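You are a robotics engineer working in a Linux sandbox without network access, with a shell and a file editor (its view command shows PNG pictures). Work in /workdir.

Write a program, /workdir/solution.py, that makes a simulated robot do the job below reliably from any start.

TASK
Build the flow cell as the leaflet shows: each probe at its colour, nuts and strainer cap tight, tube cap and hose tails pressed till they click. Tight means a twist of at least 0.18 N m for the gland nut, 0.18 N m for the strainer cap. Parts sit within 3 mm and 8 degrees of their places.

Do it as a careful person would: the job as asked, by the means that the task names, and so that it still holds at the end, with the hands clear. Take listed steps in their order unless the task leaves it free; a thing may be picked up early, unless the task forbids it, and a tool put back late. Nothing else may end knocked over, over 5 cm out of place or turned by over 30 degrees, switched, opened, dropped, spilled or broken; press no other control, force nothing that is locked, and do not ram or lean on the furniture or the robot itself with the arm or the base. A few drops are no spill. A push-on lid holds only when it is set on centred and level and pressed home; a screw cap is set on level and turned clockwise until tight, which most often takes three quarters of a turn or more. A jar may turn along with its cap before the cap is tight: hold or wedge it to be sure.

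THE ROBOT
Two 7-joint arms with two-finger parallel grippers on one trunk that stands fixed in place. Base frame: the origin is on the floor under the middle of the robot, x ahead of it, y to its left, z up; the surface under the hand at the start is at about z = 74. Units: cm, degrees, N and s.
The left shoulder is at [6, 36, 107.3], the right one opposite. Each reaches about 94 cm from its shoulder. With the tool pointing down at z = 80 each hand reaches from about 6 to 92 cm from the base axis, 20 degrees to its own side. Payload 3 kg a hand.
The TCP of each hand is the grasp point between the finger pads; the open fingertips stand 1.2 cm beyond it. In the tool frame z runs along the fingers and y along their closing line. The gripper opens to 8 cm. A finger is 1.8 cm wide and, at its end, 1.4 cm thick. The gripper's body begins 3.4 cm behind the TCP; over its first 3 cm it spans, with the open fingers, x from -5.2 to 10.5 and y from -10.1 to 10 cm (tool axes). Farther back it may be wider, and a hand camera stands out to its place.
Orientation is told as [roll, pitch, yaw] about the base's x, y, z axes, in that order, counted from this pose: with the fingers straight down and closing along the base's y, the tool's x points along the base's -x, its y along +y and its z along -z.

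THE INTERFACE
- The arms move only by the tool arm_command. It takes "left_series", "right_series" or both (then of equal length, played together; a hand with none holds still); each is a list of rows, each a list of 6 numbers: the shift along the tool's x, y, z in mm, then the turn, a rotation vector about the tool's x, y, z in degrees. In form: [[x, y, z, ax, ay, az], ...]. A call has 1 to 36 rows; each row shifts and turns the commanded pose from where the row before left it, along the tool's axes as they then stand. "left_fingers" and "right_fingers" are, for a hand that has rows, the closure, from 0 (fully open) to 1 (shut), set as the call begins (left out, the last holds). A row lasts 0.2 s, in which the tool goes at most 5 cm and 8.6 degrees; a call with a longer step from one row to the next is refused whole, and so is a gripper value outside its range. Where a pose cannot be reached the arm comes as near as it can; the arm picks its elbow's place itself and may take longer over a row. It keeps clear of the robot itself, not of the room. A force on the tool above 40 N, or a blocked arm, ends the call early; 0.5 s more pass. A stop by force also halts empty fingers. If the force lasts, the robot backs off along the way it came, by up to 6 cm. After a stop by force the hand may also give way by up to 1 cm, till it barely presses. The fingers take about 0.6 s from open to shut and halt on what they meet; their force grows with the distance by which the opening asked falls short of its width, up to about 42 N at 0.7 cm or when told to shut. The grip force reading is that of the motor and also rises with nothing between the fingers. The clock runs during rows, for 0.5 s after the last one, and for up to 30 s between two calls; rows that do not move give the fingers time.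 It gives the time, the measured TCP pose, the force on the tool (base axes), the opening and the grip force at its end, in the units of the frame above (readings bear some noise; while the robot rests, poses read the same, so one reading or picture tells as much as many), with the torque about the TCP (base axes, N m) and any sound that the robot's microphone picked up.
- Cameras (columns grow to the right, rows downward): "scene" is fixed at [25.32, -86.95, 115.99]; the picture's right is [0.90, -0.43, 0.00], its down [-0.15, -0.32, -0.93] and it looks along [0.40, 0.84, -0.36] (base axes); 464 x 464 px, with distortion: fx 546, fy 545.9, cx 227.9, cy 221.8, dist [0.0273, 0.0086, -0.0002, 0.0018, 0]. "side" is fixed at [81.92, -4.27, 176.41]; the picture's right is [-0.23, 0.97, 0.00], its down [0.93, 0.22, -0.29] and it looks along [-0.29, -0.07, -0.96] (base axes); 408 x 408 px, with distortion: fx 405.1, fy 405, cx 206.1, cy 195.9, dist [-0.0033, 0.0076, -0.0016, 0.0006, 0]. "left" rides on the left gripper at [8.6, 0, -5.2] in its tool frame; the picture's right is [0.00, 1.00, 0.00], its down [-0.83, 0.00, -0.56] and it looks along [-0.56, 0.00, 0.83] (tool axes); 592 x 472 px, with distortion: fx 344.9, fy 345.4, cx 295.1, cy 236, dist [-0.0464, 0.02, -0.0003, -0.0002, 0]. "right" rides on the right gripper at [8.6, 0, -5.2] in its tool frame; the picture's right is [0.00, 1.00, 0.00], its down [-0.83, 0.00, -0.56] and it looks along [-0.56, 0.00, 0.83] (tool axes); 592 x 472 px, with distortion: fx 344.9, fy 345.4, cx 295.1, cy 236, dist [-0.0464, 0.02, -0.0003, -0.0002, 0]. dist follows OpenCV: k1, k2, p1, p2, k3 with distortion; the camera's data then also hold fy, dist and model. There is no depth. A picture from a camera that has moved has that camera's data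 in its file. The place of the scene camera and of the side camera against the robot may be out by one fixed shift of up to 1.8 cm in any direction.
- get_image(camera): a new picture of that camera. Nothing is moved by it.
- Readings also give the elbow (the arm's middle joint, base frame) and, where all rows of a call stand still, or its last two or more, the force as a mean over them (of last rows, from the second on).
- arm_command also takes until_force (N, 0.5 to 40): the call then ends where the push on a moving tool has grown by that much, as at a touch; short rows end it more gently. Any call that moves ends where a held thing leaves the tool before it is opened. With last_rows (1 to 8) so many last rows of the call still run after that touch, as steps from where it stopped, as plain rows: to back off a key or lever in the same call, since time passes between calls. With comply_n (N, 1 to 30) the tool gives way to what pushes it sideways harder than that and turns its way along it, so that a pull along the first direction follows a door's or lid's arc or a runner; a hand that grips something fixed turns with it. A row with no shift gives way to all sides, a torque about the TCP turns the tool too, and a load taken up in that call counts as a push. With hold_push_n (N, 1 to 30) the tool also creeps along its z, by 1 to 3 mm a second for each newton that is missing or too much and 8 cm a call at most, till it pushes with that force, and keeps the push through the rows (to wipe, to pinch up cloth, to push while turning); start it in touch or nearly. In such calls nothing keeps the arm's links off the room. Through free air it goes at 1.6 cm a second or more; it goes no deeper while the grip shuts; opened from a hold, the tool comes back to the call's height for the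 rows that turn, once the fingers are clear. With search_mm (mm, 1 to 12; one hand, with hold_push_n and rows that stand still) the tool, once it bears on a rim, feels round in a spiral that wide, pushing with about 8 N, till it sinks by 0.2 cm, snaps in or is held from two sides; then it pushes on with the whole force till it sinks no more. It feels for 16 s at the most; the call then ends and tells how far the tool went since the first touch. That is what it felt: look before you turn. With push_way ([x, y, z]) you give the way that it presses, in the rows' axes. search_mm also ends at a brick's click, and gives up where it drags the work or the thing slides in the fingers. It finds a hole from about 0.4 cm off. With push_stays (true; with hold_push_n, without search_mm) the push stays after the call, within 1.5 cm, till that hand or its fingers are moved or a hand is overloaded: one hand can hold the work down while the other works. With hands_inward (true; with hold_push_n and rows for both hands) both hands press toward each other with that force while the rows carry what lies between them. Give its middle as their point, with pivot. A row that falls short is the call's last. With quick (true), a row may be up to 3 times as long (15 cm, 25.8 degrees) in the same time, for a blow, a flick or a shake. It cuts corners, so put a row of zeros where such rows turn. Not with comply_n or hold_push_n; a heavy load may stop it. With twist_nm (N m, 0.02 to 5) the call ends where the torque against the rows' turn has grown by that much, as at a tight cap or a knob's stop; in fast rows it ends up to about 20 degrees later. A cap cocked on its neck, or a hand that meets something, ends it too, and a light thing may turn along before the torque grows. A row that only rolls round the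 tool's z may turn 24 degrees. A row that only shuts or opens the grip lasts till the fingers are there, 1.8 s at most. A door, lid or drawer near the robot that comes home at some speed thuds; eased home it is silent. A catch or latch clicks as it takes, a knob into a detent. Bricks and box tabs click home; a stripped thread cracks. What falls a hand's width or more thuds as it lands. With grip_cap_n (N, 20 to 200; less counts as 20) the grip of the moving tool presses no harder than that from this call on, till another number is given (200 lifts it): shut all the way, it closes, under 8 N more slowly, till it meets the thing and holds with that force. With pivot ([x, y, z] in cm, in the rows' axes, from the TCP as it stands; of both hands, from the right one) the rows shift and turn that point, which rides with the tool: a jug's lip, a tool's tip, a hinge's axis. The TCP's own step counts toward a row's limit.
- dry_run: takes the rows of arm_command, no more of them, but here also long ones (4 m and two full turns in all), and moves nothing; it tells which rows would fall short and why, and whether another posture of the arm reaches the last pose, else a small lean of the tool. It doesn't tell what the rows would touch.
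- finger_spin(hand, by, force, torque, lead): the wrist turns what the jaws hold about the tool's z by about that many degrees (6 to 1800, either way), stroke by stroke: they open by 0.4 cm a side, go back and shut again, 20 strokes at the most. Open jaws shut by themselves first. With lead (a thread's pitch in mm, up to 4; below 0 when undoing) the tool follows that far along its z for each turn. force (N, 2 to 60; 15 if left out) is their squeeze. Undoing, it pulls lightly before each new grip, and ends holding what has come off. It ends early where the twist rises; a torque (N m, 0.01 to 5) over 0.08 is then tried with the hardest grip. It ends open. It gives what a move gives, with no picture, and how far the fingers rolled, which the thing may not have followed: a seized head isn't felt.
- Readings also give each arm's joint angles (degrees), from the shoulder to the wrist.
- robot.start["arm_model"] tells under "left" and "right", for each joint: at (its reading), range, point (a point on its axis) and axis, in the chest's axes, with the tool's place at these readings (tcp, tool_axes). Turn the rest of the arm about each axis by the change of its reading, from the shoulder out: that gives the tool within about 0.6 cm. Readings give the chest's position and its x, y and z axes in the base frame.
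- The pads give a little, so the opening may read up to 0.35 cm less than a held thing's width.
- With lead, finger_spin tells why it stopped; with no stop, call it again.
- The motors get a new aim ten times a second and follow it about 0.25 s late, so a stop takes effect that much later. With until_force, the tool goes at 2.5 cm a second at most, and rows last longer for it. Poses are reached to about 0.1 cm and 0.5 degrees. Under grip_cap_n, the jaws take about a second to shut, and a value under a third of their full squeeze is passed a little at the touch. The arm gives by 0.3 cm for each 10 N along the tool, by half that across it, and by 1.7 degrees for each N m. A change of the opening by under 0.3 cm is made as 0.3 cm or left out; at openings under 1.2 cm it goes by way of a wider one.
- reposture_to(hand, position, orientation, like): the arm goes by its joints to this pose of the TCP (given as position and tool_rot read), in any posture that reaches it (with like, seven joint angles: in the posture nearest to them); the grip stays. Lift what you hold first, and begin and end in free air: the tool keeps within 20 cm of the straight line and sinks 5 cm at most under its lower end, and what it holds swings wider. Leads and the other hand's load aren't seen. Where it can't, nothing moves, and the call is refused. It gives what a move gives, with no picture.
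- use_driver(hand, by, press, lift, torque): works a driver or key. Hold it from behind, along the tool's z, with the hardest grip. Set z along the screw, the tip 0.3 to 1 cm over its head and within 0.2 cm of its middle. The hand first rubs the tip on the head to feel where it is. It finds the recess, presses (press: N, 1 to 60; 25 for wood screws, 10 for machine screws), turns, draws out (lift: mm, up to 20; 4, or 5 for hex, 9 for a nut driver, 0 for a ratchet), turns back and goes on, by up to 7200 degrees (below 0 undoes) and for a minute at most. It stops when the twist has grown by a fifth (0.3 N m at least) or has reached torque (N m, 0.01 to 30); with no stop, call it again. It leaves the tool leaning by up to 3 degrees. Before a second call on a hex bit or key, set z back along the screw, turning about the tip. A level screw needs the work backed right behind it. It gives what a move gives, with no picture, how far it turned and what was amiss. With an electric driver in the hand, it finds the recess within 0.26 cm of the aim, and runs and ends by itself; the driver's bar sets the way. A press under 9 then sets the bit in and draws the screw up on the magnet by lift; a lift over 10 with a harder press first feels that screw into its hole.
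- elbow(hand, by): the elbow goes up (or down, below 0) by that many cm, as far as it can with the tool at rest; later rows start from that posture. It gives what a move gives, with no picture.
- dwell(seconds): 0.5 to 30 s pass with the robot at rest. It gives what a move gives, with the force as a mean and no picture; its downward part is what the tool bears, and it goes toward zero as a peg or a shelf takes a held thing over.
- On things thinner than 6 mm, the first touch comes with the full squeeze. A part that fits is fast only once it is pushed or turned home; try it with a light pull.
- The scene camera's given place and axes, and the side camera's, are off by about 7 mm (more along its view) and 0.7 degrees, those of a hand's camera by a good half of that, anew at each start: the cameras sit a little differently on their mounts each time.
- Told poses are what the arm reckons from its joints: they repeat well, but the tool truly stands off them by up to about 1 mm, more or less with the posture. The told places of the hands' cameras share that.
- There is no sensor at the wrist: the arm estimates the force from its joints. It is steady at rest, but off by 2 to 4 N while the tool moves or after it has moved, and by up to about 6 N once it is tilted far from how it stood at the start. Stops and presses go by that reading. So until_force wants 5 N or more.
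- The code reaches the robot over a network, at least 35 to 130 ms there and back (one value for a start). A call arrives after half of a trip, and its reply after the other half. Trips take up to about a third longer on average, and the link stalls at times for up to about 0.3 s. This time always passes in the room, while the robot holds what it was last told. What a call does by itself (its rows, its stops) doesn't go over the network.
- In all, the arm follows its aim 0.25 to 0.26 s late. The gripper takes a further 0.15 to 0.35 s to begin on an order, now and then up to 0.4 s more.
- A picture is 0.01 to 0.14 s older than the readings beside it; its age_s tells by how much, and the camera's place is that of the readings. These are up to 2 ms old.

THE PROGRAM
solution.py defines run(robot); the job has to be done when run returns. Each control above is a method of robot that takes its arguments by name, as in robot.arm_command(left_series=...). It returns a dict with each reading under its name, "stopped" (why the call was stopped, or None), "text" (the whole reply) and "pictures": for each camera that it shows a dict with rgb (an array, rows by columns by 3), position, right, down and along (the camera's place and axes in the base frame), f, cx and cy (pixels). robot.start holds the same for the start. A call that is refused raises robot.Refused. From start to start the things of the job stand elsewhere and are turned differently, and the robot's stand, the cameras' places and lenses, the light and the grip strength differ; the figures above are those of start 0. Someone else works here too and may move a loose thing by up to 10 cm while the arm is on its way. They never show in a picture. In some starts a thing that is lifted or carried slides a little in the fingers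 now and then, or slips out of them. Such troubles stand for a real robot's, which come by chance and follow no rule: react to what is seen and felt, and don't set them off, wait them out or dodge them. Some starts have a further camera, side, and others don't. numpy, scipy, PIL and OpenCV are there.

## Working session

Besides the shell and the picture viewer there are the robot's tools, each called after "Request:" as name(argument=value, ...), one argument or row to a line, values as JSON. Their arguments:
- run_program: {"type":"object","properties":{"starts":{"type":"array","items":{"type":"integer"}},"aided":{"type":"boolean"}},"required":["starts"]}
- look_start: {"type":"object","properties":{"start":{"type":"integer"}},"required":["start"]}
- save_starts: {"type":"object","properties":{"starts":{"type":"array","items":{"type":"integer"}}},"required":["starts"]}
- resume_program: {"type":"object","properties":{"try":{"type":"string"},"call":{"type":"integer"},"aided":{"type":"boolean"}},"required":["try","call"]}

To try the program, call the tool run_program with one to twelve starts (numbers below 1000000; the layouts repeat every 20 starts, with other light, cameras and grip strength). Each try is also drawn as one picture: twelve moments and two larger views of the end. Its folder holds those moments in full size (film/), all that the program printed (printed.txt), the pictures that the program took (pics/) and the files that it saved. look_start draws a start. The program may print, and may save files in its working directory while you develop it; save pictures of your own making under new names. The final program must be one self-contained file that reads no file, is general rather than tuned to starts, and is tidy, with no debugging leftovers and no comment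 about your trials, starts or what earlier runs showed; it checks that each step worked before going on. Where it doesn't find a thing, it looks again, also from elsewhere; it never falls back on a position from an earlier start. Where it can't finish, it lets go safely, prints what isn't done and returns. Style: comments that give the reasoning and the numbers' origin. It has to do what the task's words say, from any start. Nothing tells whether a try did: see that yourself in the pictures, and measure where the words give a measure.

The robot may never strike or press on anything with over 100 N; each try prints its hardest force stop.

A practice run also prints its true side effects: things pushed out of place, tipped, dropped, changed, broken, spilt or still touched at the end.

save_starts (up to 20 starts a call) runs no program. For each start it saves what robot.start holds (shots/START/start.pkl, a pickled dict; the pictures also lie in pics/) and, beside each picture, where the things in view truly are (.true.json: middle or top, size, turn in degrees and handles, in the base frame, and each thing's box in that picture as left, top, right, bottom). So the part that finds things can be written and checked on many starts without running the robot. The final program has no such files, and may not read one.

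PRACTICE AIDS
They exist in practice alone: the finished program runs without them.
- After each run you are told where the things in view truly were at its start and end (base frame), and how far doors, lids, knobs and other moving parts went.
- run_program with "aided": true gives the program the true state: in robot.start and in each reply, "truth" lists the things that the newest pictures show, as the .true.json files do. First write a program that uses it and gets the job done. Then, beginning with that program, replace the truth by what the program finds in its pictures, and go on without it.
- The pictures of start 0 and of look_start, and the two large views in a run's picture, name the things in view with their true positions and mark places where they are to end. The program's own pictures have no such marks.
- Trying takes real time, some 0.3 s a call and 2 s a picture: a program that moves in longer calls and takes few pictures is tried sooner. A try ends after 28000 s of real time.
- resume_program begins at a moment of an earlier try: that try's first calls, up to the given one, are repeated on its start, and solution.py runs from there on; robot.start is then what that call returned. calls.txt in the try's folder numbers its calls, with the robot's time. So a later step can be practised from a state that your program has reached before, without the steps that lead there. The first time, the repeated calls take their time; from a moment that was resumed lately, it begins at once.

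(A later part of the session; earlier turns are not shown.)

```bash
cd /workdir; cat src/70_plan.py
```

```text
# ---------------------------------------------------------------- planning

@dataclass(eq=False)
class Seat:
    """Where a part belongs. The heights are those of its foot."""
    kind: Kind
    port: object
    entry: float              # it meets the opening
    let_go: float             # it rests by itself
    home: float               # it is tight or has clicked
    sunk: float = -1.0        # so much of it is then hidden
    mate: "Seat" = None       # the part that it goes on or into
    finish: str = ""          # "turn" or "click"
    visited: bool = False     # a part was lowered here, and nobody has looked since
    felt: bool = False        # a part was felt to go in
    turned: float = 0.0       # degrees by which it has been screwed on
    detours: int = 0          # parts moved or looked at again for its sake
    done: bool = False

    def __str__(self):
        port = f"probe port {self.port + 1}" if isinstance(self.port, int) else f"the {self.port} port"
        return f"the {self.kind.name} at {port}"

    def place(self, bench, height):
        """The point at this height on the line along which the part goes in."""
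        if mate := bench.fitted.get(self.mate):
            return mate.at((height - mate.at(0)[2]) / mate.axis[2])
        return np.append(moved(bench.block, PORTS[self.port][0])[:2], height)

    def expected(self, bench):
        return Part(self.kind, frame(self.place(bench, self.home)), sunk=self.sunk)

    def settled(self, part):
        """The height of a part that is down is known better than a picture can tell it."""
        return part.placed(raised(part.pose, self.home - part.at(0)[2]))


def leaflet_steps(colours):
    """The seats in the leaflet's order; colours are those of the three probe ports' labels."""
    seals = [Seat(SEAL, port, 79.8, 79.1, 79.1, 0.75) for port in range(3)]
    probes = [Seat(PROBES[colours[seal.port]], seal.port, 80.7, 76.45, 76.45, 4.25, seal) for seal in seals]
    probes.sort(key=lambda seat: KINDS.index(seat.kind))
    # A nut is let go 0.3 above its thread: any lower, and the palm would meet the probe.
    nuts = [Seat(NUT, probe.port, 85.35, 79.6, 78.9, mate=probe, finish="turn") for probe in probes]
    screen = Seat(SCREEN, "strainer", 79.6, 75.8, 75.8, 3.85)
    tube = Seat(TUBE, "sight", 78.78, 75.8, 75.8, 3.05)
    return [*seals, *probes, *nuts,
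            screen, Seat(CAP, "strainer", 81.2, 78.93, 78.45, mate=screen, finish="turn"),
            tube, Seat(FLOAT, "sight", 85.4, 84.75, 78.4, mate=tube),
            Seat(LID, "sight", 85.4, 84.7, 84.45, mate=tube, finish="click"),
            *(Seat(TAIL, port, 77.2, 76.15, 76.0, 1.2, finish="click") for port in ("in", "out"))]


def seat_for(part, seats):
    return next((seat for seat in seats if seat.kind is part.kind and not seat.done), None)


@dataclass
class Move:
    """A pose in which a hand takes a part or lets it go; the cost includes what has to follow."""
    cost: float = np.inf
    arm: Arm = None
    tool: np.ndarray = None
    gap: float = 0.0          # how wide the fingers stand open there
    held: Part = None
    part: Part = None


# A plain grasp in free space costs about 1; each further step makes a mishap likelier.
HANDOVER, PUT_STANDING, PUT_LYING, PUT_INVERTED, PUT_ANYHOW = 7, 7, 20, 30, 45
YAWS = tuple(range(-180, 180, 15))
LEANS = (0, -12, 12, -24, 24)
# Low over the bench the camera (at -27) or the box opposite it (at 48) comes down to the fingertips.
LOW_LEANS = (-27, 48)
ALL_LEANS = (*LEANS, 36, 48)
HAND_SPAN = 15     # things farther than this from a part are clear of the hand that takes it
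MEETING = np.array([61, 0, 99])     # where the hands meet; their cameras then clear the cell


def cheapest(*moves):
    return min(moves, key=lambda move: move.cost, default=Move())


def crowding(clearance):
    return clearance ** -2 if clearance > 0.35 else np.inf


def finger_crowding(tool, gap, prisms):
    return crowding(room(moved(tool, finger_points(round(gap, 1))), (0.3, 0.03), prisms))


def best_pose(arm, tools, width, prisms, bound=np.inf, others=None):
    """The cheapest of these poses for fingers that open round something of this width.

    For a grasp, others are all obstacles but the part: none may come between it and a pad.
    The hand may then stand a little aside, as the pads push the part to their middle.
    """
    best, asides = Move(bound), (0,) if others is None else (0, -0.35, 0.35)
    for cost, tool in sorted(((arm.strain(tool), tool) for tool in tools), key=first):
        if cost + 0.5 >= best.cost:
            break
        body = np.vstack([moved(tool, HAND_BODY), arm.posture(tool)[0] + WRIST_BALL])
        cost += crowding(room(body, (0.9, 0.35), prisms))
        # Something tall between the camera and the fingers spoils the pictures.
        sight = np.linspace(moved(tool, 1.2 * Z), moved(tool, TOLD_MOUNT[:3, 3]), 10)[3:] + 1.5 * Z
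        cost += 4 * max(0, 1 - room(sight, (1.0, 0.8), prisms))
        for aside, spare in [(aside, 1.2) for aside in asides] + [(0, 0.7)]:
            if cost + 0.25 < best.cost:
                pose, gap = tool @ frame(aside * Y), round(width + spare, 1) if width else 0.0
                total = cost + finger_crowding(pose, gap, prisms)
                if total < best.cost and (others is None or finger_crowding(pose, width, others) < np.inf):
                    best = Move(total, arm, pose, gap)
    return best if best.arm else Move()


def hold(kind, angle, height, depth):
    """A part in the tool frame that is upright when the hand leans by this angle.

    At this height on it, its axis crosses the tool's, depth beyond the TCP.
    """
    axis = turn(Y, -angle) @ -Z
    return Part(kind, along(depth * Z - height * axis, axis))


def top_hold(kind, angle, tips):
    """A hold from above, with the fingers' lowest corner at this height on the part."""
    return hold(kind, angle, tips + overhang(angle) - 0.5 * np.cos(np.radians(angle)), 0.5)


def hold_angle(held):
    """The lean at which a held part is upright; one held by its ends counts as lying."""
    return 90.0 if endwise(held) else float(np.degrees(np.arctan2(held.axis[0], -held.axis[2])))


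def hold_cost(held):
    """A short contact is unsure, and so is one with a collar just beside the pads."""
    width, touched = contact(held)
    return 0.3 / touched ** 2 if touched > 0.34 and contact(held, 0.2)[0] == width else np.inf


def both_ways(part):
    return (part, part.reversed()) if part.kind.alike else (part,)


def carrying(held, height, point, yaw, lean):
    """The tool pose that brings this height on a held part to a point."""
    axes = tool_axes(yaw, lean)
    return frame(point - axes @ held.at(height), axes)


def grasps(part, floor):
    """The ways of taking a part: (cost, hold, yaws, lean). A lift keeps the tips off low things."""
    kind = part.kind

    def depth(height, lean, lift):
        centre = part.at(height)[2]
        tips = max(floor + 0.15, centre - 0.9) + lift
        return (tips + overhang(lean) - centre) / np.cos(np.radians(lean))

    for lift in (0, 0.3, 0.5, 0.7):
        if not part.lying:
            for lean in ALL_LEANS:
                held = (top_hold(kind, lean, kind.tips + lift) if part.upright
                        else top_hold(kind, lean, 0.6 * kind.length + lift).reversed())
                yield 2 * lift + abs(lean) / 20, held, YAWS, lean
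            continue
        # A stubby part is best taken aslant, so that it can be stood up; any other crosswise.
        heights = (kind.length / 2 + spaced(0, 0.7, 0.35) if kind.stubby
                   else (kind.across, 1, kind.length - 1))
        for angle, height in product((*range(-138, -41, 12), 63, *range(78, 139, 12)), heights):
            lean = angle - np.sign(angle) * angle_between(part.axis, Z)
            if LOW_LEANS[0] - 4 < lean < LOW_LEANS[1] + 4:
                held = hold(kind, angle, height, depth(height, lean, lift))
                cost = 2 * lift + abs(lean) / 40 + (not kind.stubby and height != kind.across)
                # Pads that meet it askew turn it square as they close.
                for askew in (0, -12, 12, -24, 24):
                    yield cost + abs(askew) / 4, held, [bearing(part.axis) + 180 * (angle > 0) + askew], lean
        # Where a wall leaves no room beside it, it can be moved by its ends.
        for lean, way, askew in product(ALL_LEANS, (Y, -Y), (0, -12, 12)) if kind.length < 6 and lift < 0.6 else ():
            held = Part(kind, along(depth(kind.length / 2, lean, lift) * Z - kind.length / 2 * way, way))
            yield 4 * lift + abs(lean) / 20 + abs(askew) / 4, held, [bearing(part.axis) - 90 * way[1] + askew], lean


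def rests(held):
    """The ways of putting a held part down: (cost, lean, its tilt when it has come to rest).

    It may be let go tilted by 0.6 of the angle at which it would tip over the other way.
    """
    if endwise(held):
        return [(PUT_LYING, 0, 90)]
    kind, ways = held.kind, []
    tipping = np.degrees(np.arctan2(kind.drums[0][2], kind.length / 2))
    inverted = PUT_STANDING if kind.alike else PUT_INVERTED if kind.stubby else np.inf
    for tilt, cost in ((0, PUT_STANDING), (90, PUT_LYING), (-90, PUT_LYING), (180, inverted)):
        exact = wrapped(hold_angle(held) - tilt)
        lean = float(np.clip(exact, *LOW_LEANS))
        limit = min(30, 0.6 * (90 - tipping if tilt % 180 else tipping))
        lowest = (held.skin() @ tool_axes(0, lean)[2]).min()
        if cost < np.inf and abs(exact - lean) <= limit and lowest < 0.5 - overhang(lean):
            ways.append((cost + 2 * abs(exact - lean) / limit, lean, tilt))
    return sorted(ways) or [(PUT_ANYHOW, 0, np.copysign(90, hold_angle(held)))]


def meeting_pose(arm, spread):
    """The hands meet in a V of this angle, cameras outside; under 87 degrees they would touch."""
    return frame(MEETING, tool_axes(-90 * arm.side, -spread / 2))


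class Planner:
    """Finds the next move for a seat's part; with no seat, for a part that is only in the way."""

    def __init__(self, arms, bench, seat=None):
        self.arms, self.bench, self.seat, self.prisms = arms, bench, seat, bench.obstacles()
        self.onward_costs = {}

    def seating(self, arm, held, yaws=YAWS):
        """Into its seat; a part that is held too low is let go some way short of it."""
        seat, best = self.seat, Move()
        held = min(both_ways(held), key=lambda part: abs(hold_angle(part)))
        lean = hold_angle(held)
        for short in (0, 0.2, 0.4, 0.6) if abs(lean) < 32 else ():
            cost = 6 * short + abs(lean) / 20
            foot = seat.place(self.bench, seat.let_go + short * (seat.entry - seat.let_go))
            if cost + 0.5 < best.cost:
                tools = [carrying(held, 0, foot, yaw, lean) for yaw in yaws]
                move = best_pose(arm, tools, contact(held)[0], self.prisms, best.cost - cost)
                best = cheapest(best, replace(move, cost=move.cost + cost, held=held))
        return best

    def taking(self, giver, held):
        """Over to the other hand, which takes the part by its top, clear of the giver's fingers."""
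        taker, = (arm for arm in self.arms if arm is not giver)
        best = Move()
        for part, angle in product(both_ways(held), LEANS):
            spread = (-hold_angle(part) - angle) % 360
            if not 87 <= spread <= 185 or endwise(part):
                continue
            giving, taking = meeting_pose(giver, spread), meeting_pose(taker, spread)
            for lift in spaced(0, 1, 0.125):
                new = top_hold(held.kind, angle, held.kind.tips + lift)
                tool = carrying(new, 0, moved(giving, part.at(0)), *yaw_and_lean(taking))
                fingers = moved(inverse(tool) @ giving, finger_points(2.0))
                if fingers[abs(fingers[:, 0]) < 1.3, 2].min(initial=9) > 1.2 + 0.3:
                    cost = HANDOVER + hold_cost(new)
                    if cost + 1 < best.cost:
                        cost += self.seating(taker, new).cost
                        best = cheapest(best, Move(cost, taker, tool, contact(new)[0] + 1.4, new, part))
                    break
        return best

    def onward_cost(self, arm, held):
        """The cost of going on from this hold, by whichever way."""
        key = arm, held.pose[:3, 2:].round(1).tobytes()
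        if key not in self.onward_costs:
            self.onward_costs[key] = self.onward(arm, held).cost
        return self.onward_costs[key]

    def onward(self, arm, held):
        """The seating or the handover that comes next, or a move with no arm to put the part down."""
        best = Move(rests(held)[0][0] + 4)
        if self.seat:
            best = cheapest(best, self.seating(arm, held))
        if self.seat and best.cost > HANDOVER:
            best = cheapest(best, self.taking(arm, held))
        return best

    def fetching(self, parts, arms, yaws=None):
        """The best grasp of any of these parts."""
        best = Move()
        surrounded = [(part, self.bench.without(part).obstacles()) for part in parts]
        for part, others in surrounded + [(part.reversed(), others) for part, others in surrounded
                                          if part.lying and part.kind.alike]:
            prisms = np.vstack([others, np.float32(part_prisms(part))])
            ways = sorted(grasps(part, self.bench.floor_at(part.middle)), key=first)
            for (cost, held, free_yaws, lean), arm in product(ways, arms):
                cost += hold_cost(held)
                least = cost + (HANDOVER if part.lying else 1)
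                if least + 0.5 >= best.cost:
                    continue
                height = (0.5 * Z - held.at(0)) @ held.axis
                tools = [carrying(held, height, part.at(height), yaw, lean)
                         for yaw in (yaws if yaws and not part.lying else free_yaws)]
                move = best_pose(arm, tools, contact(held)[0], prisms, best.cost - least, others)
                if move.arm:
                    cost += move.cost + self.onward_cost(arm, held)
                    best = cheapest(best, replace(move, cost=cost, held=held, part=part))
        return best

    def blockers(self, parts):
        """The loose parts round these, which cannot be taken; first those whose going would help."""
        def distance(other):
            return min(norm((other.middle - part.middle)[:2]) for part in parts)

        def cost_without(other):
            cost = Planner(self.arms, self.bench.without(other), self.seat).fetching(parts, self.arms).cost
            return min(cost, 2 * PUT_ANYHOW) + distance(other) - other.middle[2]

        if not Planner(self.arms, replace(self.bench, loose=parts), None).fetching(parts, self.arms).arm:
            return []
        return sorted((other for other in self.bench.loose if other not in parts and distance(other) < HAND_SPAN),
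                      key=cost_without)

    def shut_in(self, seats):
        """The loose parts for later seats that could hardly be taken once this seat is filled."""
        fitted = {**self.bench.fitted, self.seat: self.seat.expected(self.bench)}
        for part in self.bench.loose:
            if part.kind is not self.seat.kind and norm((part.middle - fitted[self.seat].middle)[:2]) < HAND_SPAN:
                later = Planner(self.arms, replace(self.bench, loose=[part], fitted=fitted), seat_for(part, seats))
                if later.fetching([part], self.arms).cost > PUT_LYING + 4:
                    yield part

    def free_spots(self, count):
        """Places on the table or in a tray that are far from everything, and from each other."""
        spots = grid(spaced(48, 72, 3), spaced(-45, 45, 3), [0])
        spots[:, 2] = [self.bench.floor_at(spot) for spot in spots]
        apart = np.where(self.prisms[:, -1] > spots[:, 2:] + 0.05, distances(spots, self.prisms), 10).min(1)
        scores = np.where((apart > 4) & (spots[:, 2] <= TRAY_FLOOR), np.minimum(apart, 10), -np.inf)
        return spots[peaks(scores - abs(spots[:, 1]) / 15, spots, count, 14)]

    def setting_down(self, arm, held):
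        """Onto the bench, so that the next grasp of it is a good one."""
        kind, best = held.kind, Move()
        for (_, lean, tilt), spot in product(rests(held), self.free_spots(5)):
            lowest = ((np.vstack([held.skin(), finger_points(2.0) + 0.1 * Z]) - held.middle)
                      @ tool_axes(0, lean)[2]).min()
            for yaws in np.split(np.array(YAWS), 4 if tilt % 180 else 1):
                tools = [carrying(held, kind.length / 2, spot - lowest * Z, yaw, lean) for yaw in yaws]
                move = best_pose(arm, tools, contact(held)[0], self.prisms, best.cost - 2)
                if move.arm:
                    axis = (unit(held.carried(move.tool).axis * (1, 1, 0) + 1e-6 * X) if tilt % 180
                            else -Z if tilt and not kind.alike else Z)
                    middle = spot + (kind.radius if tilt % 180 else kind.length / 2) * Z
                    part = Part(kind, along(middle - kind.length / 2 * axis, axis))
                    ahead = min(self.fetching([part], self.arms).cost, 2 * PUT_INVERTED)
                    best = cheapest(best, replace(move, cost=move.cost + ahead, held=held, part=part))
        return best

    def turning(self, height):
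        """The arm and the range of yaws for the longest free stroke round the seat's axis."""
        place, best = self.seat.place(self.bench, height), (0, None, 0, 0)
        for arm in self.arms:
            tools = sorted((frame(place, tool_axes(yaw, 0)) for yaw in range(-180, 180, 10)), key=arm.unwrapped_yaw)
            costs = [best_pose(arm, [tool], 2 * self.seat.kind.radius - 0.1, self.prisms).cost for tool in tools]
            for free, run in groupby(range(len(tools)), key=lambda k: costs[k] < 9):
                run = list(run)
                low, high = arm.unwrapped_yaw(tools[run[0]]), arm.unwrapped_yaw(tools[run[-1]])
                worth = (high - low) / (4 + np.mean([costs[k] for k in run])) if free and high - low > 35 else 0
                best = max(best, (worth, arm, low, high), key=first)
        return best[1:]

    def touching(self, point, leans, prisms):
        """Shut fingertips on a point; a leaning hand touches with their lower edge."""
        best = Move()
        for arm, lean in product(self.arms, leans):
            touch = np.array([-0.9 * np.sign(lean), 0, 1.2])
            tools = [frame(point - tool_axes(yaw, lean) @ touch, tool_axes(yaw, lean)) for yaw in YAWS]
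            move = best_pose(arm, tools, 0, prisms, best.cost - abs(lean) / 8)
            best = cheapest(best, replace(move, cost=move.cost + abs(lean) / 8))
        return best

    def pressing(self):
        top = self.bench.fitted[self.seat].at(self.seat.kind.length)[2]
        return self.touching(self.seat.place(self.bench, top + 0.1), LEANS, self.prisms)

    def dragging(self, part):
        """Where the fingertips meet a part that lies too close to a wall, and where that takes it.

        They push it from behind. Where they do not fit there, they bear on its far half and rub
        it along, which is less sure. The best stroke ends in the open, with a grasp to follow.
        """
        rest, skin, best = self.bench.without(part), part.skin(), Move()
        others = rest.obstacles()
        walls = others[others[:, -1] > skin[:, 2].min() + 0.3]
        for heading in range(0, 360, 30):
            way = turn(Z, heading)[:, 0]
            swept = np.vstack([others - np.pad(gone * way[:2], (0, 6)) for gone in (0, 2, 4)])
            behind = (part.middle - skin) @ way
            for cost, back, height in ((0, behind.max() + 1.8, skin[:, 2].min() + 0.25),
                                       (15, 0.45 * part.kind.radius, skin[:, 2].max() - 0.4)):
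                move = self.touching(np.append((part.middle - back * way)[:2], height), ALL_LEANS, swept)
                if move.arm:
                    freed = part.carried(frame(4 * way))
                    ahead = Planner(self.arms, replace(rest, loose=rest.loose + [freed]), self.seat)
                    cost += move.cost + min(ahead.fetching([freed], self.arms).cost, 2 * PUT_ANYHOW)
                    cost -= 10 * np.minimum(distances(freed.skin(), walls).min(1), 8).mean()
                    best = cheapest(best, replace(move, cost=cost, part=freed))
                    break
        return best

    def viewpoints(self, point, distance, count, leans):
        """An arm, and poses from which its camera sees a point from different sides."""
        def outlook(arm):
            tools = [viewpoint(point, distance, yaw, lean) for yaw in YAWS for lean in leans]
            costs = np.array([arm.strain(arm.lifted(tool, self.prisms)) for tool in tools])
            sides = np.array([tool[:3, 1] for tool in tools])
            picked = peaks(-costs, sides, count, 1.2)     # a chord of 1.2 is some 75 degrees
            return sum(costs[picked]) + 10 * (count - len(picked)), arm, [tools[k] for k in picked]

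        _, arm, tools = min(map(outlook, self.arms), key=first)
        return arm, [arm.lifted(tool, self.prisms) for tool in sorted(tools, key=arm.unwrapped_yaw)]
```

```bash
cd /workdir; cat src/80_job.py
```

```text
# ------------------------------------------------------------------ the job

# Each arm's first pictures: the place (for the left arm), the distance, the yaw and the lean.
SURVEY = (((62, 42), 36, 0, 12), ((64, 36), 32, -75, 15), ((62, 20), 36, 0, 12), ((70, 2), 38, -15, 0))
# Its pictures of the block: the distance, the yaw, the lean and the fingers' opening.
CALIBRATION = ((26, 0, 10, 8), (24, -90, 10, 4), (20, -45, 5, 2))
# Where a lost part is looked for; the pictures of neighbouring places overlap.
SEARCH = grid((50, 70), (-50, -25, 0, 25, 50), [TABLE])
# The TCP's height for turning: the tips are on the nut, and the palm is 0.3 above the probes.
TURNING = 82.25
PITCH = 0.15
DETOURS = 5     # for one seat; this keeps a wrong belief from holding up the job for ever


class Lost(Exception):
    """Something that the job needs is nowhere to be seen."""


class Job:
    """Each step is chosen from what is known then, so after a mishap the work simply goes on from there."""

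    def __init__(self, robot):
        readings = dict(robot.start)
        self.robot, self.arms = robot, [Arm(robot, name, readings) for name in SIDE]
        self.arm = self.arms[0]      # the one at work; the other is parked
        self.bench, self.seats = Bench(), []
        self.doubts = []             # places where something may have moved
        self.misses = []             # parts that were not found or not caught where they were seen
        self.block_moved = False

    def planner(self, seat=None):
        return Planner(self.arms, self.bench, seat)

    def use(self, arm):
        for other in self.arms:
            if other is not arm:
                other.park(self.bench.obstacles())
        self.arm = arm
        return arm

    def reach(self, arm, tool, **options):
        """Brings a hand to a pose, and lets it settle there."""
        self.use(arm).travel(tool, self.bench.obstacles(), still=2, **options)

    def look_from(self, arm, tool, **options):
        self.reach(arm, tool, **options)
        return arm.look()

    def looks_at(self, place, distance, count, leans=(12,)):
        arm, tools = self.planner().viewpoints(place, distance, count, leans)
        for tool in tools:
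            view = self.look_from(arm, tool)
            yield view.without([arm.held.carried(view.tool)] if arm.held else [])

    # ............................................................. looking

    def survey(self, swivel):
        """Finds everything and calibrates both cameras; another swivel gives other viewpoints."""
        bench, wide, close, fits = self.bench, {}, {}, {}

        def look(arm, place, distance, yaw, lean, gap=8):
            tool = arm.within_reach(viewpoint(place, distance, arm.side * (yaw - swivel), lean))
            return self.look_from(arm, arm.lifted(tool, bench.obstacles()), gap=gap)

        for arm in self.arms:
            wide[arm] = [look(arm, (x, arm.side * y, TABLE + 1), *how) for (x, y), *how in SURVEY]
        middle = [view for arm in self.arms for view in wide[arm][2:]]
        bench.leaflet = flat(*find_leaflet(middle).values)
        guess = spot_block([middle[:2], middle[2:]])
        for arm in reversed(self.arms):
            close[arm] = [look(arm, (*guess[:2], BAR[1][2]), *how) for how in CALIBRATION]
            mount, fit = calibrate(close[arm], guess)
            if fit.share < 0.75:
                mount, fit = calibrate(close[arm], find_block(close[arm]).values)
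            if fit.share < 0.65 or norm(fit.values[:2] - guess[:2]) > 8:
                raise Failed(f"the {arm.name} camera does not see the block clearly where it was spotted")
            arm.mount, fits[arm] = mount, fit
        blocks = np.array([flat(*fit.values[:4]) for fit in fits.values()])
        if norm(blocks[0, :2, 3] - blocks[1, :2, 3]) > 0.8 or angle_between(*blocks[:, :3, 0]) > 3:
            raise Failed("the two cameras disagree on where the block is")
        agreed = blocks[:, :3, 3].mean(0) * (1, 1, 0)
        bench.block = flat(*agreed[:2], bearing(blocks[:, :3, 0].mean(0)))
        for arm, block in zip(fits, blocks):
            change = agreed - block[:3, 3]
            arm.offset, arm.aim = arm.offset + change, shifted(arm.aim, change)
            for view in wide[arm] + close[arm]:
                view.tool = shifted(view.tool, change)
                view.set_mount(arm.mount)
        bench.leaflet = flat(*find_leaflet(middle).values)
        bench.trays = {arm.name: flat(*find_tray(wide[arm][:3], arm.name).values) for arm in self.arms}
        self.seats = leaflet_steps(label_colours(close[self.arm], bench.block))
        self.take_stock([view for views in wide.values() for view in views])

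    def missing(self):
        """The parts that are still needed and whose place is not known."""
        known = self.bench.loose + [arm.held for arm in self.arms if arm.held]
        return (Counter(seat.kind for seat in self.seats if seat not in self.bench.fitted)
                - Counter(part.kind for part in known))

    def times_missed(self, part):
        return sum(miss.kind is part.kind and norm(miss.middle - part.middle) < 0.7 for miss in self.misses)

    def take_stock(self, views):
        """Brings the list of loose parts up to date, as far as these pictures show them."""
        before, doubtful = self.bench.loose, []
        loose = self.bench.loose = []
        for part in before:
            near = showing(views, part.middle)
            again = relocate(near, part, self.bench.floor_at) if len(near) > 1 else part
            (loose if again else doubtful).append(again or part)
        # What was missed three times is something else that looks like a part.
        lookalikes = [part for part in self.misses if self.times_missed(part) > 2]
        for on_block in (False, True):
            loose += find_parts(views, self.missing(), self.bench, loose + lookalikes, on_block)
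        # A part that shows neither here nor elsewhere may merely be hidden.
        for part in doubtful:
            if self.missing()[part.kind]:
                loose.append(part)

    def review(self, place):
        place = np.clip(place, (44, -58, TABLE + 1), (74, 58, TABLE + 1))
        self.take_stock(list(self.looks_at(place, 28, 3)))

    def search(self, kinds):
        """Looks all over the bench, from near the hand outward, until no part of these kinds is missing."""
        for place in sorted(SEARCH, key=lambda place: norm(place - self.arm.aim[:3, 3])):
            if not any(self.missing()[kind] for kind in kinds):
                return
            self.review(place)

    def find_block_again(self):
        views = list(self.looks_at(self.bench.block[:3, 3] + TABLE * Z, 36, 2))
        fit = find_block(views)
        if fit.share < 0.45:
            raise Failed("the block is not to be seen")
        self.bench.move_block(flat(*fit.values))
        self.block_moved = False

    def register(self, view, seat):
        """Measures the seat in the very picture that guides the hand, so that the camera's errors cancel."""
        bench = self.bench
        block, fit = refit_block([view.without(bench.fitted.values())], bench.block, PORTS[seat.port][0])
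        if fit.share < 0.4:
            self.block_moved = True
            raise Failed(f"only {fit.share:.0%} of the block's edges are where they were")
        bench.move_block(block)

    def seen_in(self, view, seat, depth):
        """The part that a picture shows in a seat, or up to depth above it."""
        self.register(view.without([seat.expected(self.bench)]), seat)
        if seat.kind is NUT:
            # From 5 up, the probe stands out of the nut and hides its bore.
            view = view.without([replace(self.bench.fitted[seat.mate], sunk=5.0)])
        return find_in_port([view], seat.expected(self.bench), depth)

    def inspect(self, seat):
        """Looks whether the part that was let go at a seat is in it."""
        kind, bench = seat.kind, self.bench
        middle = seat.expected(bench).middle
        if kind is FLOAT:
            # It shows only from straight above, through the tube's mouth.
            views, depth = self.looks_at(middle, 19, 2, (28.5,)), 0
        else:
            views, depth = self.looks_at(middle, 19, 2), seat.entry - seat.home
            if norm((self.arm.aim[:3, 3] - middle)[:2]) < 3:
                views = chain([self.arm.look()], views)
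        part = None
        for view in views:
            part = self.seen_in(view, seat, depth) or part
            # The task allows 0.3; a thread or a catch takes a part in from somewhat higher.
            limit = seat.let_go + 0.4 if seat.finish else seat.home + 0.3
            if part and (kind is FLOAT or part.at(0)[2] < limit):
                bench.fitted[seat] = part if seat.finish else seat.settled(part)
                seat.visited, seat.done = False, not seat.finish
                return
        seat.visited = False
        if part:
            bench.loose.append(part)
            raise Failed(f"it stands {part.at(0)[2] - seat.home:.1f} cm too high")
        raise Failed("it is not to be seen in its place", near=middle)

    # ............................................................ handling

    def choose_and_fetch(self, seat):
        """Takes up a part for the seat, or first one that is in the way or about to be shut in."""
        planner = self.planner(seat)
        parts = [part for part in self.bench.loose if part.kind is seat.kind]
        move = planner.fetching(parts, self.arms)
        if seat.detours < DETOURS:
            for other in planner.shut_in(self.seats) if move.arm else planner.blockers(parts):
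                aside = self.planner().fetching([other], self.arms)
                if aside.arm:
                    seat.detours += 1
                    return self.fetch(aside, None)
        if move.arm:
            return self.fetch(move, seat)
        move = cheapest(*map(planner.dragging, parts))
        if not move.arm:
            raise Failed(f"there is no room to take the {seat.kind.name}", near=parts[0].middle)
        self.drag(move)

    def drag(self, move):
        """Draws a part away from a wall with the shut fingertips; where it ends up has to be seen."""
        arm, stroke = move.arm, move.part.middle - self.bench.forget(move.part).middle
        self.doubts.append(move.part.middle)
        self.reach(arm, raised(move.tool, 3.5), gap=0, grip_cap_n=20)
        arm.lower(raised(move.tool, 0.15), 0.25, 6)
        arm.lower(shifted(arm.aim, stroke - 0.15 * Z), 0.5, 18)     # on top of it, 0.15 deeper keeps up some 5 N
        arm.go(raised(arm.aim, 3), step=1.5)

    def fetch(self, move, seat):
        arm, seen, bench = move.arm, move.part, self.bench
        yaw = yaw_and_lean(move.tool)[0]
        views = []
        if seen.lying or seen.fit and seen.fit.share < 0.5:
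            # From one side alone, its slope cannot be told.
            side = min((arm.lifted(viewpoint(seen.middle, 18, yaw + way, 12), bench.obstacles())
                        for way in (-70, 70)), key=arm.strain)
            views += [self.look_from(arm, side)] if arm.strain(side) < np.inf else []
        views.append(self.look_from(arm, raised(move.tool, 5), gap=move.gap))
        # A part that was found again just where the close look had missed it is believed.
        part = relocate(views, seen, bench.floor_at) or (seen if self.times_missed(seen) else None)
        bench.forget(seen)
        if part is None:
            self.misses.append(seen)
            raise Failed(f"the {seen.kind.name} is no longer where it was", near=seen.middle)
        bench.loose.append(part)
        move = self.planner(seat).fetching([part], [arm], (yaw, yaw - 8, yaw + 8))
        if not move.arm:
            raise Failed(f"the {part.kind.name} cannot be taken from this side")
        self.reach(arm, raised(move.tool, 3.5), gap=move.gap)
        bench.forget(part)
        try:
            short = arm.lower(move.tool, 0.5, 10)
            held = move.held.carried(frame(moved(inverse(arm.pose), move.tool[:3, 3]) * (1, 0, 1)))
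            if short > 0.35 or not contact(held)[0]:
                raise Failed(f"the hand met something on its way down to the {part.kind.name}")
            arm.grip(held)
        except Failed as trouble:
            self.misses.append(part)
            raise Failed(str(trouble), near=part.middle) from None
        arm.go(raised(arm.aim, 2.5), arm.lifted(raised(arm.aim, 2.5), bench.obstacles()), step=2.5)

    def deliver(self, arm, seat):
        """Takes the part in a hand one step on: into its seat, to the other hand, or onto the bench."""
        arm.go(arm.lifted(arm.aim, self.bench.obstacles()), still=1)
        arm.held = refit_held(arm.look(), arm.held)
        # After two setbacks the part may not be held as the picture suggests; a new grasp settles that.
        wanted = arm.held.kind is seat.kind and arm.setbacks < 2
        move = self.planner(seat if wanted else None).onward(arm, arm.held)
        if move.arm is arm and not arm.held.fit and seat.detours < DETOURS:
            print(f"At {seat}: it is not seen to hang in the fingers as it should, so it is taken anew")
            seat.detours += 1
            self.put_down(arm)
        elif move.arm is arm:
            self.insert(move, seat)
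        elif move.arm:
            self.hand_over(arm, move)
        else:
            self.put_down(arm)

    def put_down(self, arm):
        move = self.planner(seat_for(arm.held, self.seats)).setting_down(arm, arm.held)
        if not move.arm:
            raise Failed(f"there is no room to put the {arm.held.kind.name} down")
        self.reach(arm, raised(move.tool, 2))
        arm.lower(raised(move.tool, -0.4), 0.2, 6)
        arm.release(move.gap)
        self.bench.loose.append(move.part)
        arm.go(raised(arm.aim, 3), step=1.5)

    def hand_over(self, giver, move):
        taker, new = move.arm, move.held
        yaw, lean = yaw_and_lean(move.tool)
        view = self.look_from(giver, meeting_pose(giver, -2 * lean))
        giver.held = refit_held(view, move.part)
        top = new.kind.length
        if norm(giver.held.at(top) - move.part.at(top)) > 0.35:
            return     # it has slid, so the handover is planned anew
        part = giver.held.carried(view.tool)

        def taking(back):
            return carrying(new, top, part.at(top), yaw, lean) @ frame(-back * Z)

        self.arm = taker
        taker.travel(taking(12), self.bench.obstacles(), gap=move.gap)
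        try:
            taker.go(taking(3.5), step=2.5, still=2)
            # The taker's own camera measures the end that stands out of the giver's fingers.
            end = replace(part, sunk=new.kind.tips - 0.3)
            end = refit([taker.look()], end, (0.15, 0.15, 0.15, 2, 2), (8, 5, 3, 2), top)
            part = replace(end, sunk=-1.0) if end.fit.share > 0.4 else part
            if taker.lower(taking(0), 0.4) > 0.3:
                raise Failed("the hands met too early")
            held = part.carried(inverse(taker.pose))
            taker.grip(held.placed(along(held.at(0) * (1, 0, 1), held.axis * (1, 0, 1))))
            giver.release(giver.gap + 1.5)
        finally:
            empty = taker if giver.held else giver
            empty.go(empty.aim @ frame(-9 * Z), step=2)
            self.arm = giver if giver.held else taker
        self.use(taker)

    def check_mate(self, view, seat):
        """Measures the part that the seat's own goes on: it has some play, or may have been knocked out."""
        fitted = self.bench.fitted
        mate = refit([view], fitted[seat.mate], (0.06, 0.06, 0.05, 1, 1), (6, 4, 3, 2), seat.mate.sunk)
        if mate.fit.share > 0.35:
            fitted[seat.mate] = seat.mate.settled(mate)
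        elif mate.fit.share < 0.28 and seat.detours < DETOURS:
            seat.detours += 2
            for other in self.seats:
                if seat.mate in (other, other.mate) and fitted.pop(other, None):
                    other.done, other.visited = False, True
            raise Failed(f"the {mate.kind.name} is no longer to be seen in its place")

    def line_up(self, move, seat):
        """Brings a held part just over its opening, by sight; gives the move that is left."""
        arm, yaw = move.arm, yaw_and_lean(move.tool)[0]
        arm.held = move.held

        def over(rise):
            return shifted(move.tool, seat.place(self.bench, seat.entry + rise) - moved(move.tool, move.held.at(0)))

        for attempt, rise in enumerate((2.5, 0.45, 0.45, 0.45)):
            if attempt > 1:
                arm.go(over(1.2))     # the joints stick: a small step sideways alone is not followed
            view = self.look_from(arm, over(rise), **({"until_force": 12} if attempt else {}))
            arm.held = refit_held(view, arm.held)
            view = view.without([arm.held.carried(view.tool)])
            self.register(view, seat)
            if seat.mate and attempt == 0:
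                self.check_mate(view, seat)
            move = self.planner(seat).seating(arm, arm.held, [yaw])
            if not move.arm:
                raise Failed("it has shifted in the fingers")
            miss = inverse(view.tool) @ over(rise)
            if attempt and norm((over(rise) - view.tool)[:2, 3]) < 0.07 and angle_between(miss[:3, 2], Z) < 1.5:
                break
        return move

    def insert(self, move, seat):
        arm = move.arm
        try:
            move = self.line_up(move, seat)
        finally:
            # A part that slips out just over its seat may fall straight in.
            seat.visited = not arm.held and norm((arm.aim - move.tool)[:2, 3]) < 3
        seat.visited, arm.heard = True, ""
        # It aims 0.15 too deep, so that the part is felt to bear. A stop 0.3 early is a rim.
        for force in (8, 10, 13):
            if arm.lower(raised(move.tool, -0.15), 0.25, force) < 0.45:
                break
            # Feeling about would only drag a probe's seal along.
            if seat.kind not in PROBES.values():
                arm.feel_in()
        else:
            seat.visited = False
            raise Failed(f"it sticks {(arm.aim - move.tool)[2, 3]:.1f} cm short of its seat")
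        seat.felt, seat.turned = True, 0.0
        if seat.finish == "click" and moved(move.tool, move.held.at(0))[2] < seat.let_go + 0.05:
            arm.press()
        arm.release(move.gap)
        if seat.finish == "click" and arm.clicked:
            self.bench.fitted[seat], seat.visited, seat.done = seat.expected(self.bench), False, True
        arm.go(raised(arm.aim, 5), step=2.5, still=1)

    def press_home(self, seat):
        """Presses a part that has not clicked yet with the shut fingertips."""
        move = self.planner(seat).pressing()
        if move.arm:
            arm = move.arm
            self.register(self.look_from(arm, raised(move.tool, 4), gap=0, grip_cap_n=20), seat)
            self.reach(arm, raised(move.tool, 1))
            arm.heard = ""
            arm.lower(raised(move.tool, -0.8), 0.2)
            arm.press()
            arm.go(raised(arm.aim, 4), step=2.5, still=1)
            seat.done = arm.clicked
        if not seat.done:
            raise Failed("it did not click")

    def tighten(self, seat):
        """Turns a nut or cap clockwise, stroke by stroke, until two strokes in a row meet a firm twist.

        The stop is set to 0.5 N m, as the torque reading wanders by 0.2; that is well over the 0.18
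        asked for. Fingers that slip before it still twist harder than 0.18, so the turning also
        ends after 1800 degrees: the thread is three turns long.
        """
        arm, low, high = self.planner(seat).turning(TURNING)
        if not arm:
            raise Failed("there is no room to turn it")
        kind, bench = seat.kind, self.bench
        gap = 2 * kind.radius + 1.1

        def start(rise):
            return frame(replace(seat, mate=None).place(bench, TURNING + rise), tool_axes(high, 0))

        self.register(self.look_from(arm, start(4), gap=gap), seat)
        self.reach(arm, start(2))
        if arm.lower(start(0.15), 0.4, 10) > 0.35:
            raise Failed("the hand met something on its way down to it")
        stops, most = 0, seat.turned + 1800
        while True:
            arm.grip(top_hold(kind, 0, kind.length - 0.8))
            try:
                before = arm.unwrapped_yaw(arm.pose)
                # The stop comes late in fast rows, so they slow down toward the thread's end.
                stopped = arm.roll(high - low, 24 if seat.turned < 500 and not stops else 12, PITCH, twist_nm=0.5)
                stroke = before - arm.unwrapped_yaw(arm.pose)
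            finally:
                arm.release(gap)
            seat.turned += stroke
            stops = (stops + 1 if stroke < 70 else 1) if stopped else 0
            if stops == 2 or seat.turned > most:
                break
            arm.roll(-stroke)
            arm.go(start(0.15 if seat.turned < 500 else 0.05), still=1)
        arm.go(raised(arm.aim, 5), step=2.5, still=2)
        part = self.seen_in(arm.look(), seat, 1.0)
        # The whole thread is only 0.45 long. After a firm stop past its second turn, the picture need
        # only show that the part is still on; otherwise it has to show that it is down.
        if part is None or part.at(0)[2] > seat.home + (0.4 if stops == 2 and seat.turned > 720 else 0.2):
            raise Failed(f"it is not seen to be down after {seat.turned:.0f} degrees")
        bench.fitted[seat], seat.done = seat.settled(part), True

    # .......................................................... the sequence

    def advance(self, seat):
        """One step toward finishing a seat."""
        holders = [arm for arm in self.arms if arm.held]
        if self.block_moved:
            self.find_block_again()
        elif holders:
            self.deliver(self.use(holders[0]), seat)
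        elif seat in self.bench.fitted:
            try:
                (self.tighten if seat.finish == "turn" else self.press_home)(seat)
            finally:
                if not seat.done:
                    del self.bench.fitted[seat]
                    seat.visited = True
        elif seat.visited:
            self.inspect(seat)
        elif self.doubts:
            self.review(self.doubts.pop())
        elif any(part.kind is seat.kind for part in self.bench.loose):
            self.choose_and_fetch(seat)
        else:
            self.recover_lost(seat)

    def recover_lost(self, seat):
        count = self.missing()[seat.kind]
        self.search([seat.kind])
        if self.missing()[seat.kind] < count:
            return
        if seat.felt:
            print(f"{seat} was felt to go in and is nowhere else, but no picture confirms it.")
            self.bench.fitted[seat], seat.done = seat.expected(self.bench), not seat.finish
        elif self.misses:
            self.misses.clear()
        else:
            raise Lost(f"no {seat.kind.name} is to be seen on the bench")

    def attempt(self, what, step, *arguments):
        """Runs a step. If it fails, notes how and where, and gives False."""
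        try:
            step(*arguments)
            return True
        except (Failed, self.robot.Refused) as trouble:
            print(f"{what}: {trouble}")
            for arm in self.arms:
                arm.aim = arm.pose
            self.arm.mishaps.append(self.arm.aim)
            self.arm.setbacks += 1
            if getattr(trouble, "near", None) is not None:
                self.doubts.append(np.array(trouble.near))
            return False

    def build(self):
        if not any(self.attempt("Survey", self.survey, swivel) for swivel in (0, 15, 30)):
            raise Lost("the block is not to be seen clearly")
        # A part whose place is unknown could be knocked over.
        self.attempt("Search", self.search, KINDS)
        steps = Counter()
        while seat := next((seat for seat in self.seats if not seat.done), None):
            steps[seat] += 1
            if steps[seat] > 45:     # a seat takes 3 to 5 steps, and a mishap as many again
                raise Lost(f"{seat} could not be finished")
            self.attempt(f"At {seat}", self.advance, seat)

    def stand_back(self):
        for arm in self.arms:
            for _ in range(3):
                if arm.held:
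                    self.attempt("Letting go", self.put_down, arm)
        for arm in sorted(self.arms, key=lambda arm: arm is not self.arm):
            self.attempt("Parking", arm.park, self.bench.obstacles())


def run(robot):
    job = Job(robot)
    try:
        job.build()
    except Exception as reason:     # whatever it is, the hands must still let go and stand back
        print(f"Stopping: {reason}.")
    job.stand_back()
    undone = [str(seat) for seat in job.seats if not seat.done] if job.seats else ["everything"]
    print("Not done: " + "; ".join(undone) if undone else "The flow cell is built.")
```

```bash
cd /workdir; cat dev/t55.py; echo ------; cat dev/reviews.py; echo ------; cat dev/t9.py; echo -----; cat dev/two.sh; echo ----; cat dev/drops.py; echo ----; cat dev/hook.py; ls /tmp/*.pk* /tmp/*.txt /tmp/*.py 2>/dev/null
```

```text
import glob,re,pickle,numpy as np
KEY={'seal':'seal','blue probe':'acid','yellow probe':'oxy','red probe':'conduct','nut':'nut','screen':'screen','strainer cap':'strainer cap','sight tube':'sight tube','float':'float','tube cap':'tube cap','hose tail':'hose tail'}
rows=[]
for f in sorted(glob.glob('/workdir/runs/01[67]*/log.txt')):
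    run=f.split('/')[3]; prev=None
    for l in open(f):
        if '= find_parts' not in l: continue
        n=int(l.split()[0]); on=prev==n; prev=n
        if n<35: continue
        T=pickle.load(open(f'/workdir/runs/{run}/look{n:04d}.pk','rb'))['truth']
        ns=sorted(int(g[-7:-3]) for g in glob.glob(f'/workdir/runs/{run}/look*.pk')); i=ns.index(n)
        for k in ns[i-2:i]: T=T+pickle.load(open(f'/workdir/runs/{run}/look{k:04d}.pk','rb'))['truth']
        for m in re.finditer(r"<([a-z ]+) \[([^\]]*)\] ax\[([^\]]*)\] sh([\d.]+)>",l):
            name=m[1]; foot=np.array(m[2].split(),float); ax=np.array(m[3].split(),float)
            L={'seal':1.6,'nut':2.6,'screen':5.4,'strainer cap':3.2,'sight tube':9.6,'float':1.8,'tube cap':1.5,'hose tail':4.4}.get(name,8.9); mid=foot+ax*L/2
            c=[(np.linalg.norm(np.array(t['centre'])-mid),t['tilt']) for t in T if KEY[name] in t['name'] and 'holder' not in t['name']]
            d,tilt=min(c) if c else (99,0); mine=np.degrees(np.arccos(np.clip(ax[2],-1,1)))
            bad=d>0.6 or min(abs(tilt-mine),abs(180-tilt-mine) if name in('seal','float','screen') else 99)>15
            rows.append((name,float(m[4]),on,bad,run[-3:],n,round(d,1),tilt,round(mine)))
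for r in sorted(rows):
    if r[3] and r[0]!='hose tail' or r[1]<.56 or r[2] or (r[3] and r[6]<50): print(r)
print(len(rows))
------
from replay import *
import re
def reviews(pattern):
    for f in sorted(glob.glob(f'/workdir/runs/{pattern}/log.txt')):
        R=f.split('/')[3]; cur=None; last=None
        for l in open(f):
            if '>> review' in l: cur=[]; place=l.split('review')[1].strip()
            elif cur is not None and (m:=re.match(r'\s*(\d+).* look ',l)): cur.append(int(m[1]))
            elif cur and ('=' in l or '>>' in l or '!!' in l):
                if len(cur)>1 and place!=last: yield R,cur
                cur=None; last=place
------
from prog import *
cal=load('dev/cal.pkl'); out={}
for s in range(int(sys.argv[1]),int(sys.argv[2])):
  B=bench_of(s); T=[t for t in start(s)['truth'] if t['name'] in NAMES]; line=f'{s}'; F=[]
  for h in SIDE:
    vs=[view(f'data/{s}/{h}_s{i}.pkl',cal[s,h][0]) for i in range(3)]; t0=time.time()
    F+=find_parts(vs,WANT[h],B); line+=f' {time.time()-t0:.0f}s'
  used=set(); worst=0
  for t in T:
    c=[p for p in F if p.kind is NAMES[t['name']] and norm(p.middle-t['centre'])<1]
    if not c: line+=f' MISS {t["name"]} {t["centre"]}'; continue
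    p=c[0]; used.add(p); worst=max(worst,norm(p.middle-t['centre'])); tilt=angle_between(p.axis,Z)
    if abs(tilt-t['tilt'])>8 or norm(p.middle-t['centre'])>.35: line+=f' OFF {t["name"]} {tilt:.0f}/{t["tilt"]} {p.middle-t["centre"]}'
  for p in F:
    if p not in used: line+=f' +{p.kind.name} {state(p)} {p.middle.round(1)} {p.fit.share:.2f}'
  print(line,f'worst {worst:.2f} n={len(F)} minshare {min((round(p.fit.share,2),p.kind.name) for p in F)}',flush=True); out[s]=[(p.kind.name,p.pose) for p in F]
#pickle.dump(out,open(f'dev/parts{sys.argv[1]}.pkl','wb'))
-----
#!/bin/bash
export OMP_NUM_THREADS=1 OPENBLAS_NUM_THREADS=1
python3 $1 20 30 "${@:2}" > /tmp/a.txt 2>&1 & python3 $1 30 40 "${@:2}" > /tmp/b.txt 2>&1; wait; cat /tmp/a.txt /tmp/b.txt
----
# ---- dev only: injected drops, armed at each grip
_rng = None; _armed = {}; _cnt = Counter(); _S['seat'] = None; _S['force_drag'] = None
for _n in 'drag check_mate'.split(): _wrap(Job, _n, True)
_grip = Arm.grip
def _grip2(s, held):
    _grip(s, held); seat = _S['seat']; _armed.pop(s.name, None)
    if _rng.random() < (0.75, 0.3, 0.1, 0)[min(3, _cnt[seat])]:
        _armed[s.name] = (str(_rng.choice(['lift', 'transit', 'descent'], p=[.42, .48, .10])), _rng.uniform(.25, 1))
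Arm.grip = _grip2
_send = Arm.send
def _send2(s, rows, gap=None, **o):
    job = _S['job']
    if s.held and s.name in _armed and 'until_force' not in o and gap is None and not all(a.held for a in job.arms):
        phase, u = _armed[s.name]; d = s.aim[:3, 3] - s.pose[:3, 3]
        now = 'transit' if norm(d[:2]) > 6 else 'lift' if d[2] > 4 and norm(d[:2]) < 2 else 'descent' if d[2] < -3 and norm(d[:2]) < 2 else None
        if now == phase:
            del _armed[s.name]; _cnt[_S['seat']] += 1
            moving = [r for r in rows if any(r)]; k = max(0, int(u * len(moving)) - 2); held, s.held = s.held, None
            if k: _send(s, moving[:k])
            _send(s, moving[k:k + 2], gap=s.gap + 1.0); _send(s, [[0] * 6] * 2, gap=0)
            s.aim = s.pose; _log('## DROP', held.kind.name, phase, round(u, 2), s.aim[:3, 3]); print('## DROP', held.kind.name, phase, s.aim[:3, 3].round(1), 't', round(_S['t']))
            _S['force_drag'] = _rng.choice(['behind', 'top', None], p=[.08, .10, .82])
            raise Failed(f"the {held.kind.name} slipped out of the {s.name} hand", near=s.aim[:3, 3])
    return _send(s, rows, gap, **o)
Arm.send = _send2
_caf = Job.choose_and_fetch
def _caf2(s, seat):
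    mode, _S['force_drag'] = _S['force_drag'], None
    parts = [p for p in s.bench.loose if p.kind is seat.kind and (p.lying or p.kind.stubby) and p.middle[2] < 77.5]
    if mode and parts:
        pl = s.planner(seat); t = pl.touching
        if mode == 'top': pl.touching = lambda point, *a: t(point, *a) if norm((point - parts[-1].middle)[:2]) < 1 else Move()
        move = pl.dragging(parts[-1])
        if move.arm:
            print('## FORCED DRAG', mode, parts[-1].kind.name, parts[-1].middle.round(1), '->', move.part.middle.round(1)); _log('## FORCED DRAG', mode, _d(parts[-1]), _d(move.part))
            return s.drag(move)
    return _caf(s, seat)
Job.choose_and_fetch = _caf2
def _tighten(s, seat): seat.done = True
Job.tighten = _tighten
_run3 = run
def run(robot):
    global _rng
    _rng = np.random.default_rng(int(abs(np.array(robot.start['pictures']['scene']['rgb'], float).sum())))
    _run3(robot)
_gone = set()
_cm = Job.check_mate
def _cm2(s, view, seat):
    if seat.mate not in _gone: _cm(s, view, seat)
Job.check_mate = _cm2
def _adv3(s, seat):
    if _S['t'] > 2300: raise Lost('dev time limit')
    if _S['seat'] is not seat: _log('## SEAT', seat); _S['t0'] = _S['t']; _S['seat'] = seat; print('## SEAT', seat, 't', round(_S['t']))
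    try:
        if _S['t'] - _S['t0'] > 260 + 90 * _cnt[seat]: raise Lost('seat time limit')
        return _adv(s, seat)
    except Lost as e:
        print('## GIVEN UP', seat, e); _log('## GIVEN UP', seat, e); _gone.add(seat); s.doubts.clear()
        for a in s.arms:
            if a.held: s.attempt('x', s.put_down, a)
        s.bench.fitted[seat] = seat.expected(s.bench); seat.done = True
        for q in s.seats:
            if q.mate is seat and seat.kind is TUBE: q.done = True; s.bench.fitted[q] = q.expected(s.bench)
Job.advance = _adv3
----


# ---- dev hook (not part of the final program)
import pickle as _pk, traceback as _tb, time as _tm
np.set_printoptions(precision=2, suppress=True, linewidth=200)
_S = dict(n=0, t=0.0, job=None, truth=None)
def _log(*a):
    with open('log.txt', 'a') as f: print(f"{_S['n']:4d} {_S['t']:6.1f}", *a, file=f)
def _pp(p): return None if p is None else (p.kind.name, p.pose, p.sunk)
def _d(x):
    if isinstance(x, Part): return f"<{x.kind.name} {x.at(0)} ax{x.axis}" + (f" sh{x.fit.share:.2f}>" if x.fit else ">")
    if isinstance(x, Move): return f"[{x.cost:.1f} {x.arm.name} {x.tool[:3,3]} {yaw_and_lean(x.tool).round()} gap{x.gap:.1f}]" if x.arm else f"[{x.cost:.1f}]"
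    if isinstance(x, Fit): return f"fit{x.values} sh{x.share:.2f}"
    if isinstance(x, Arm): return x.name
    if isinstance(x, (list, tuple)): return ' '.join(_d(y) for y in x)
    if isinstance(x, np.ndarray): return f"{x[:3,3]}" if x.shape == (4, 4) else str(x) if x.size < 5 else ''
    if isinstance(x, float): return f"{x:.2f}"
    return str(x) if isinstance(x, (Seat, int, str, type(None))) else ''
class _Proxy:
    def __init__(s, r): s._r = r; s.start = r.start; s.Refused = r.Refused
    def __getattr__(s, name):
        def call(**k):
            o = getattr(s._r, name)(**k); _S['n'] += 1; _S['t'] = o.get('time_s', _S['t']); j = _S['job']
            if name == 'get_image':
                h = k['camera']; a = [a for a in j.arms if a.name == h][0]; b = j.bench
                _pk.dump(dict(pic={q: v for q, v in o['pictures'][h].items() if q != 'rgb'}, hand=h, gap=a.gap, mount=a.mount, offset=a.offset, held=_pp(a.held), truth=o.get('truth'),
                              block=b.block, leaflet=b.leaflet, trays=b.trays, loose=[_pp(p) for p in b.loose], fitted={j.seats.index(q): _pp(p) for q, p in b.fitted.items()}), open(f"look{_S['n']:04d}.pk", 'wb'))
                _log('  look', h, a.pose[:3, 3])
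            elif name == 'arm_command':
                h = 'left' if 'left_series' in k else 'right'
                x = {q: v for q, v in k.items() if 'series' not in q and q != 'push_way'}
                _log('   ', h[0], len(k[h + '_series']), x or '', np.array(o[h + '_position']), np.array(o[h + '_tool_rot']), 'F', np.array(o[h + '_ft_force']), 'T', o[h + '_ft_torque'][2], 'g', o[h + '_finger_gap'], o[h + '_finger_force'], o.get('heard') or '', (o['stopped'] or '')[:110], 'OUT-OF-REACH' * ('out of reach' in o['text']))
            else: _log('   ', name)
            return o
        return call
def _wrap(owner, name, before):
    f = owner[name] if isinstance(owner, dict) else getattr(owner, name)
    def g(*a, **k):
        if before: _log('>>', name, _d(a[1:]))
        try: r = f(*a, **k)
        except Failed as e:
            if before: _log('!!', name, e)
            raise
        if not before: _log('  =', name, _d(r))
        return r
    owner.__setitem__(name, g) if isinstance(owner, dict) else setattr(owner, name, g)
for _n in 'relocate refit_held refit_block find_in_port find_parts calibrate find_block find_tray find_leaflet label_colours'.split(): _wrap(globals(), _n, False)
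for _n in 'survey review search inspect fetch put_down hand_over insert press_home tighten find_block_again'.split(): _wrap(Job, _n, True)
for _n in 'lower'.split(): _wrap(Arm, _n, False)
_init = Job.__init__
def _init2(s, r): _init(s, r); _S['job'] = s
Job.__init__ = _init2
_run = run
def run(robot):
    try: _run(_Proxy(robot))
    finally: print(f"sim {_S['t']:.0f}s calls {_S['n']} cpu {_tm.process_time():.0f}s")
_adv = Job.advance
def _adv2(s, seat):
    if _S['t'] > 1500: raise Lost('dev time limit')
    return _adv(s, seat)
Job.advance = _adv2
/tmp/V.pk
/tmp/a.py
/tmp/a.txt
/tmp/b.py
/tmp/b.txt
/tmp/c.py
/tmp/d.py
/tmp/e1.py
/tmp/e2.py
/tmp/e3.py
/tmp/ed1.py
/tmp/ed10.py
/tmp/ed2.py
/tmp/ed3.py
/tmp/ed4.py
/tmp/ed5.py
/tmp/ed6.py
/tmp/ed7.py
/tmp/ed8.py
/tmp/ed9.py
/tmp/log.txt
/tmp/m1.txt
/tmp/m2.txt
/tmp/mockdrops.py
/tmp/mockstress.py
/tmp/o.txt
/tmp/parts20.pkl
/tmp/parts30.pkl
/tmp/prof.py
/tmp/prof.txt
/tmp/t20.txt
/tmp/t5.txt
/tmp/t9.txt
```

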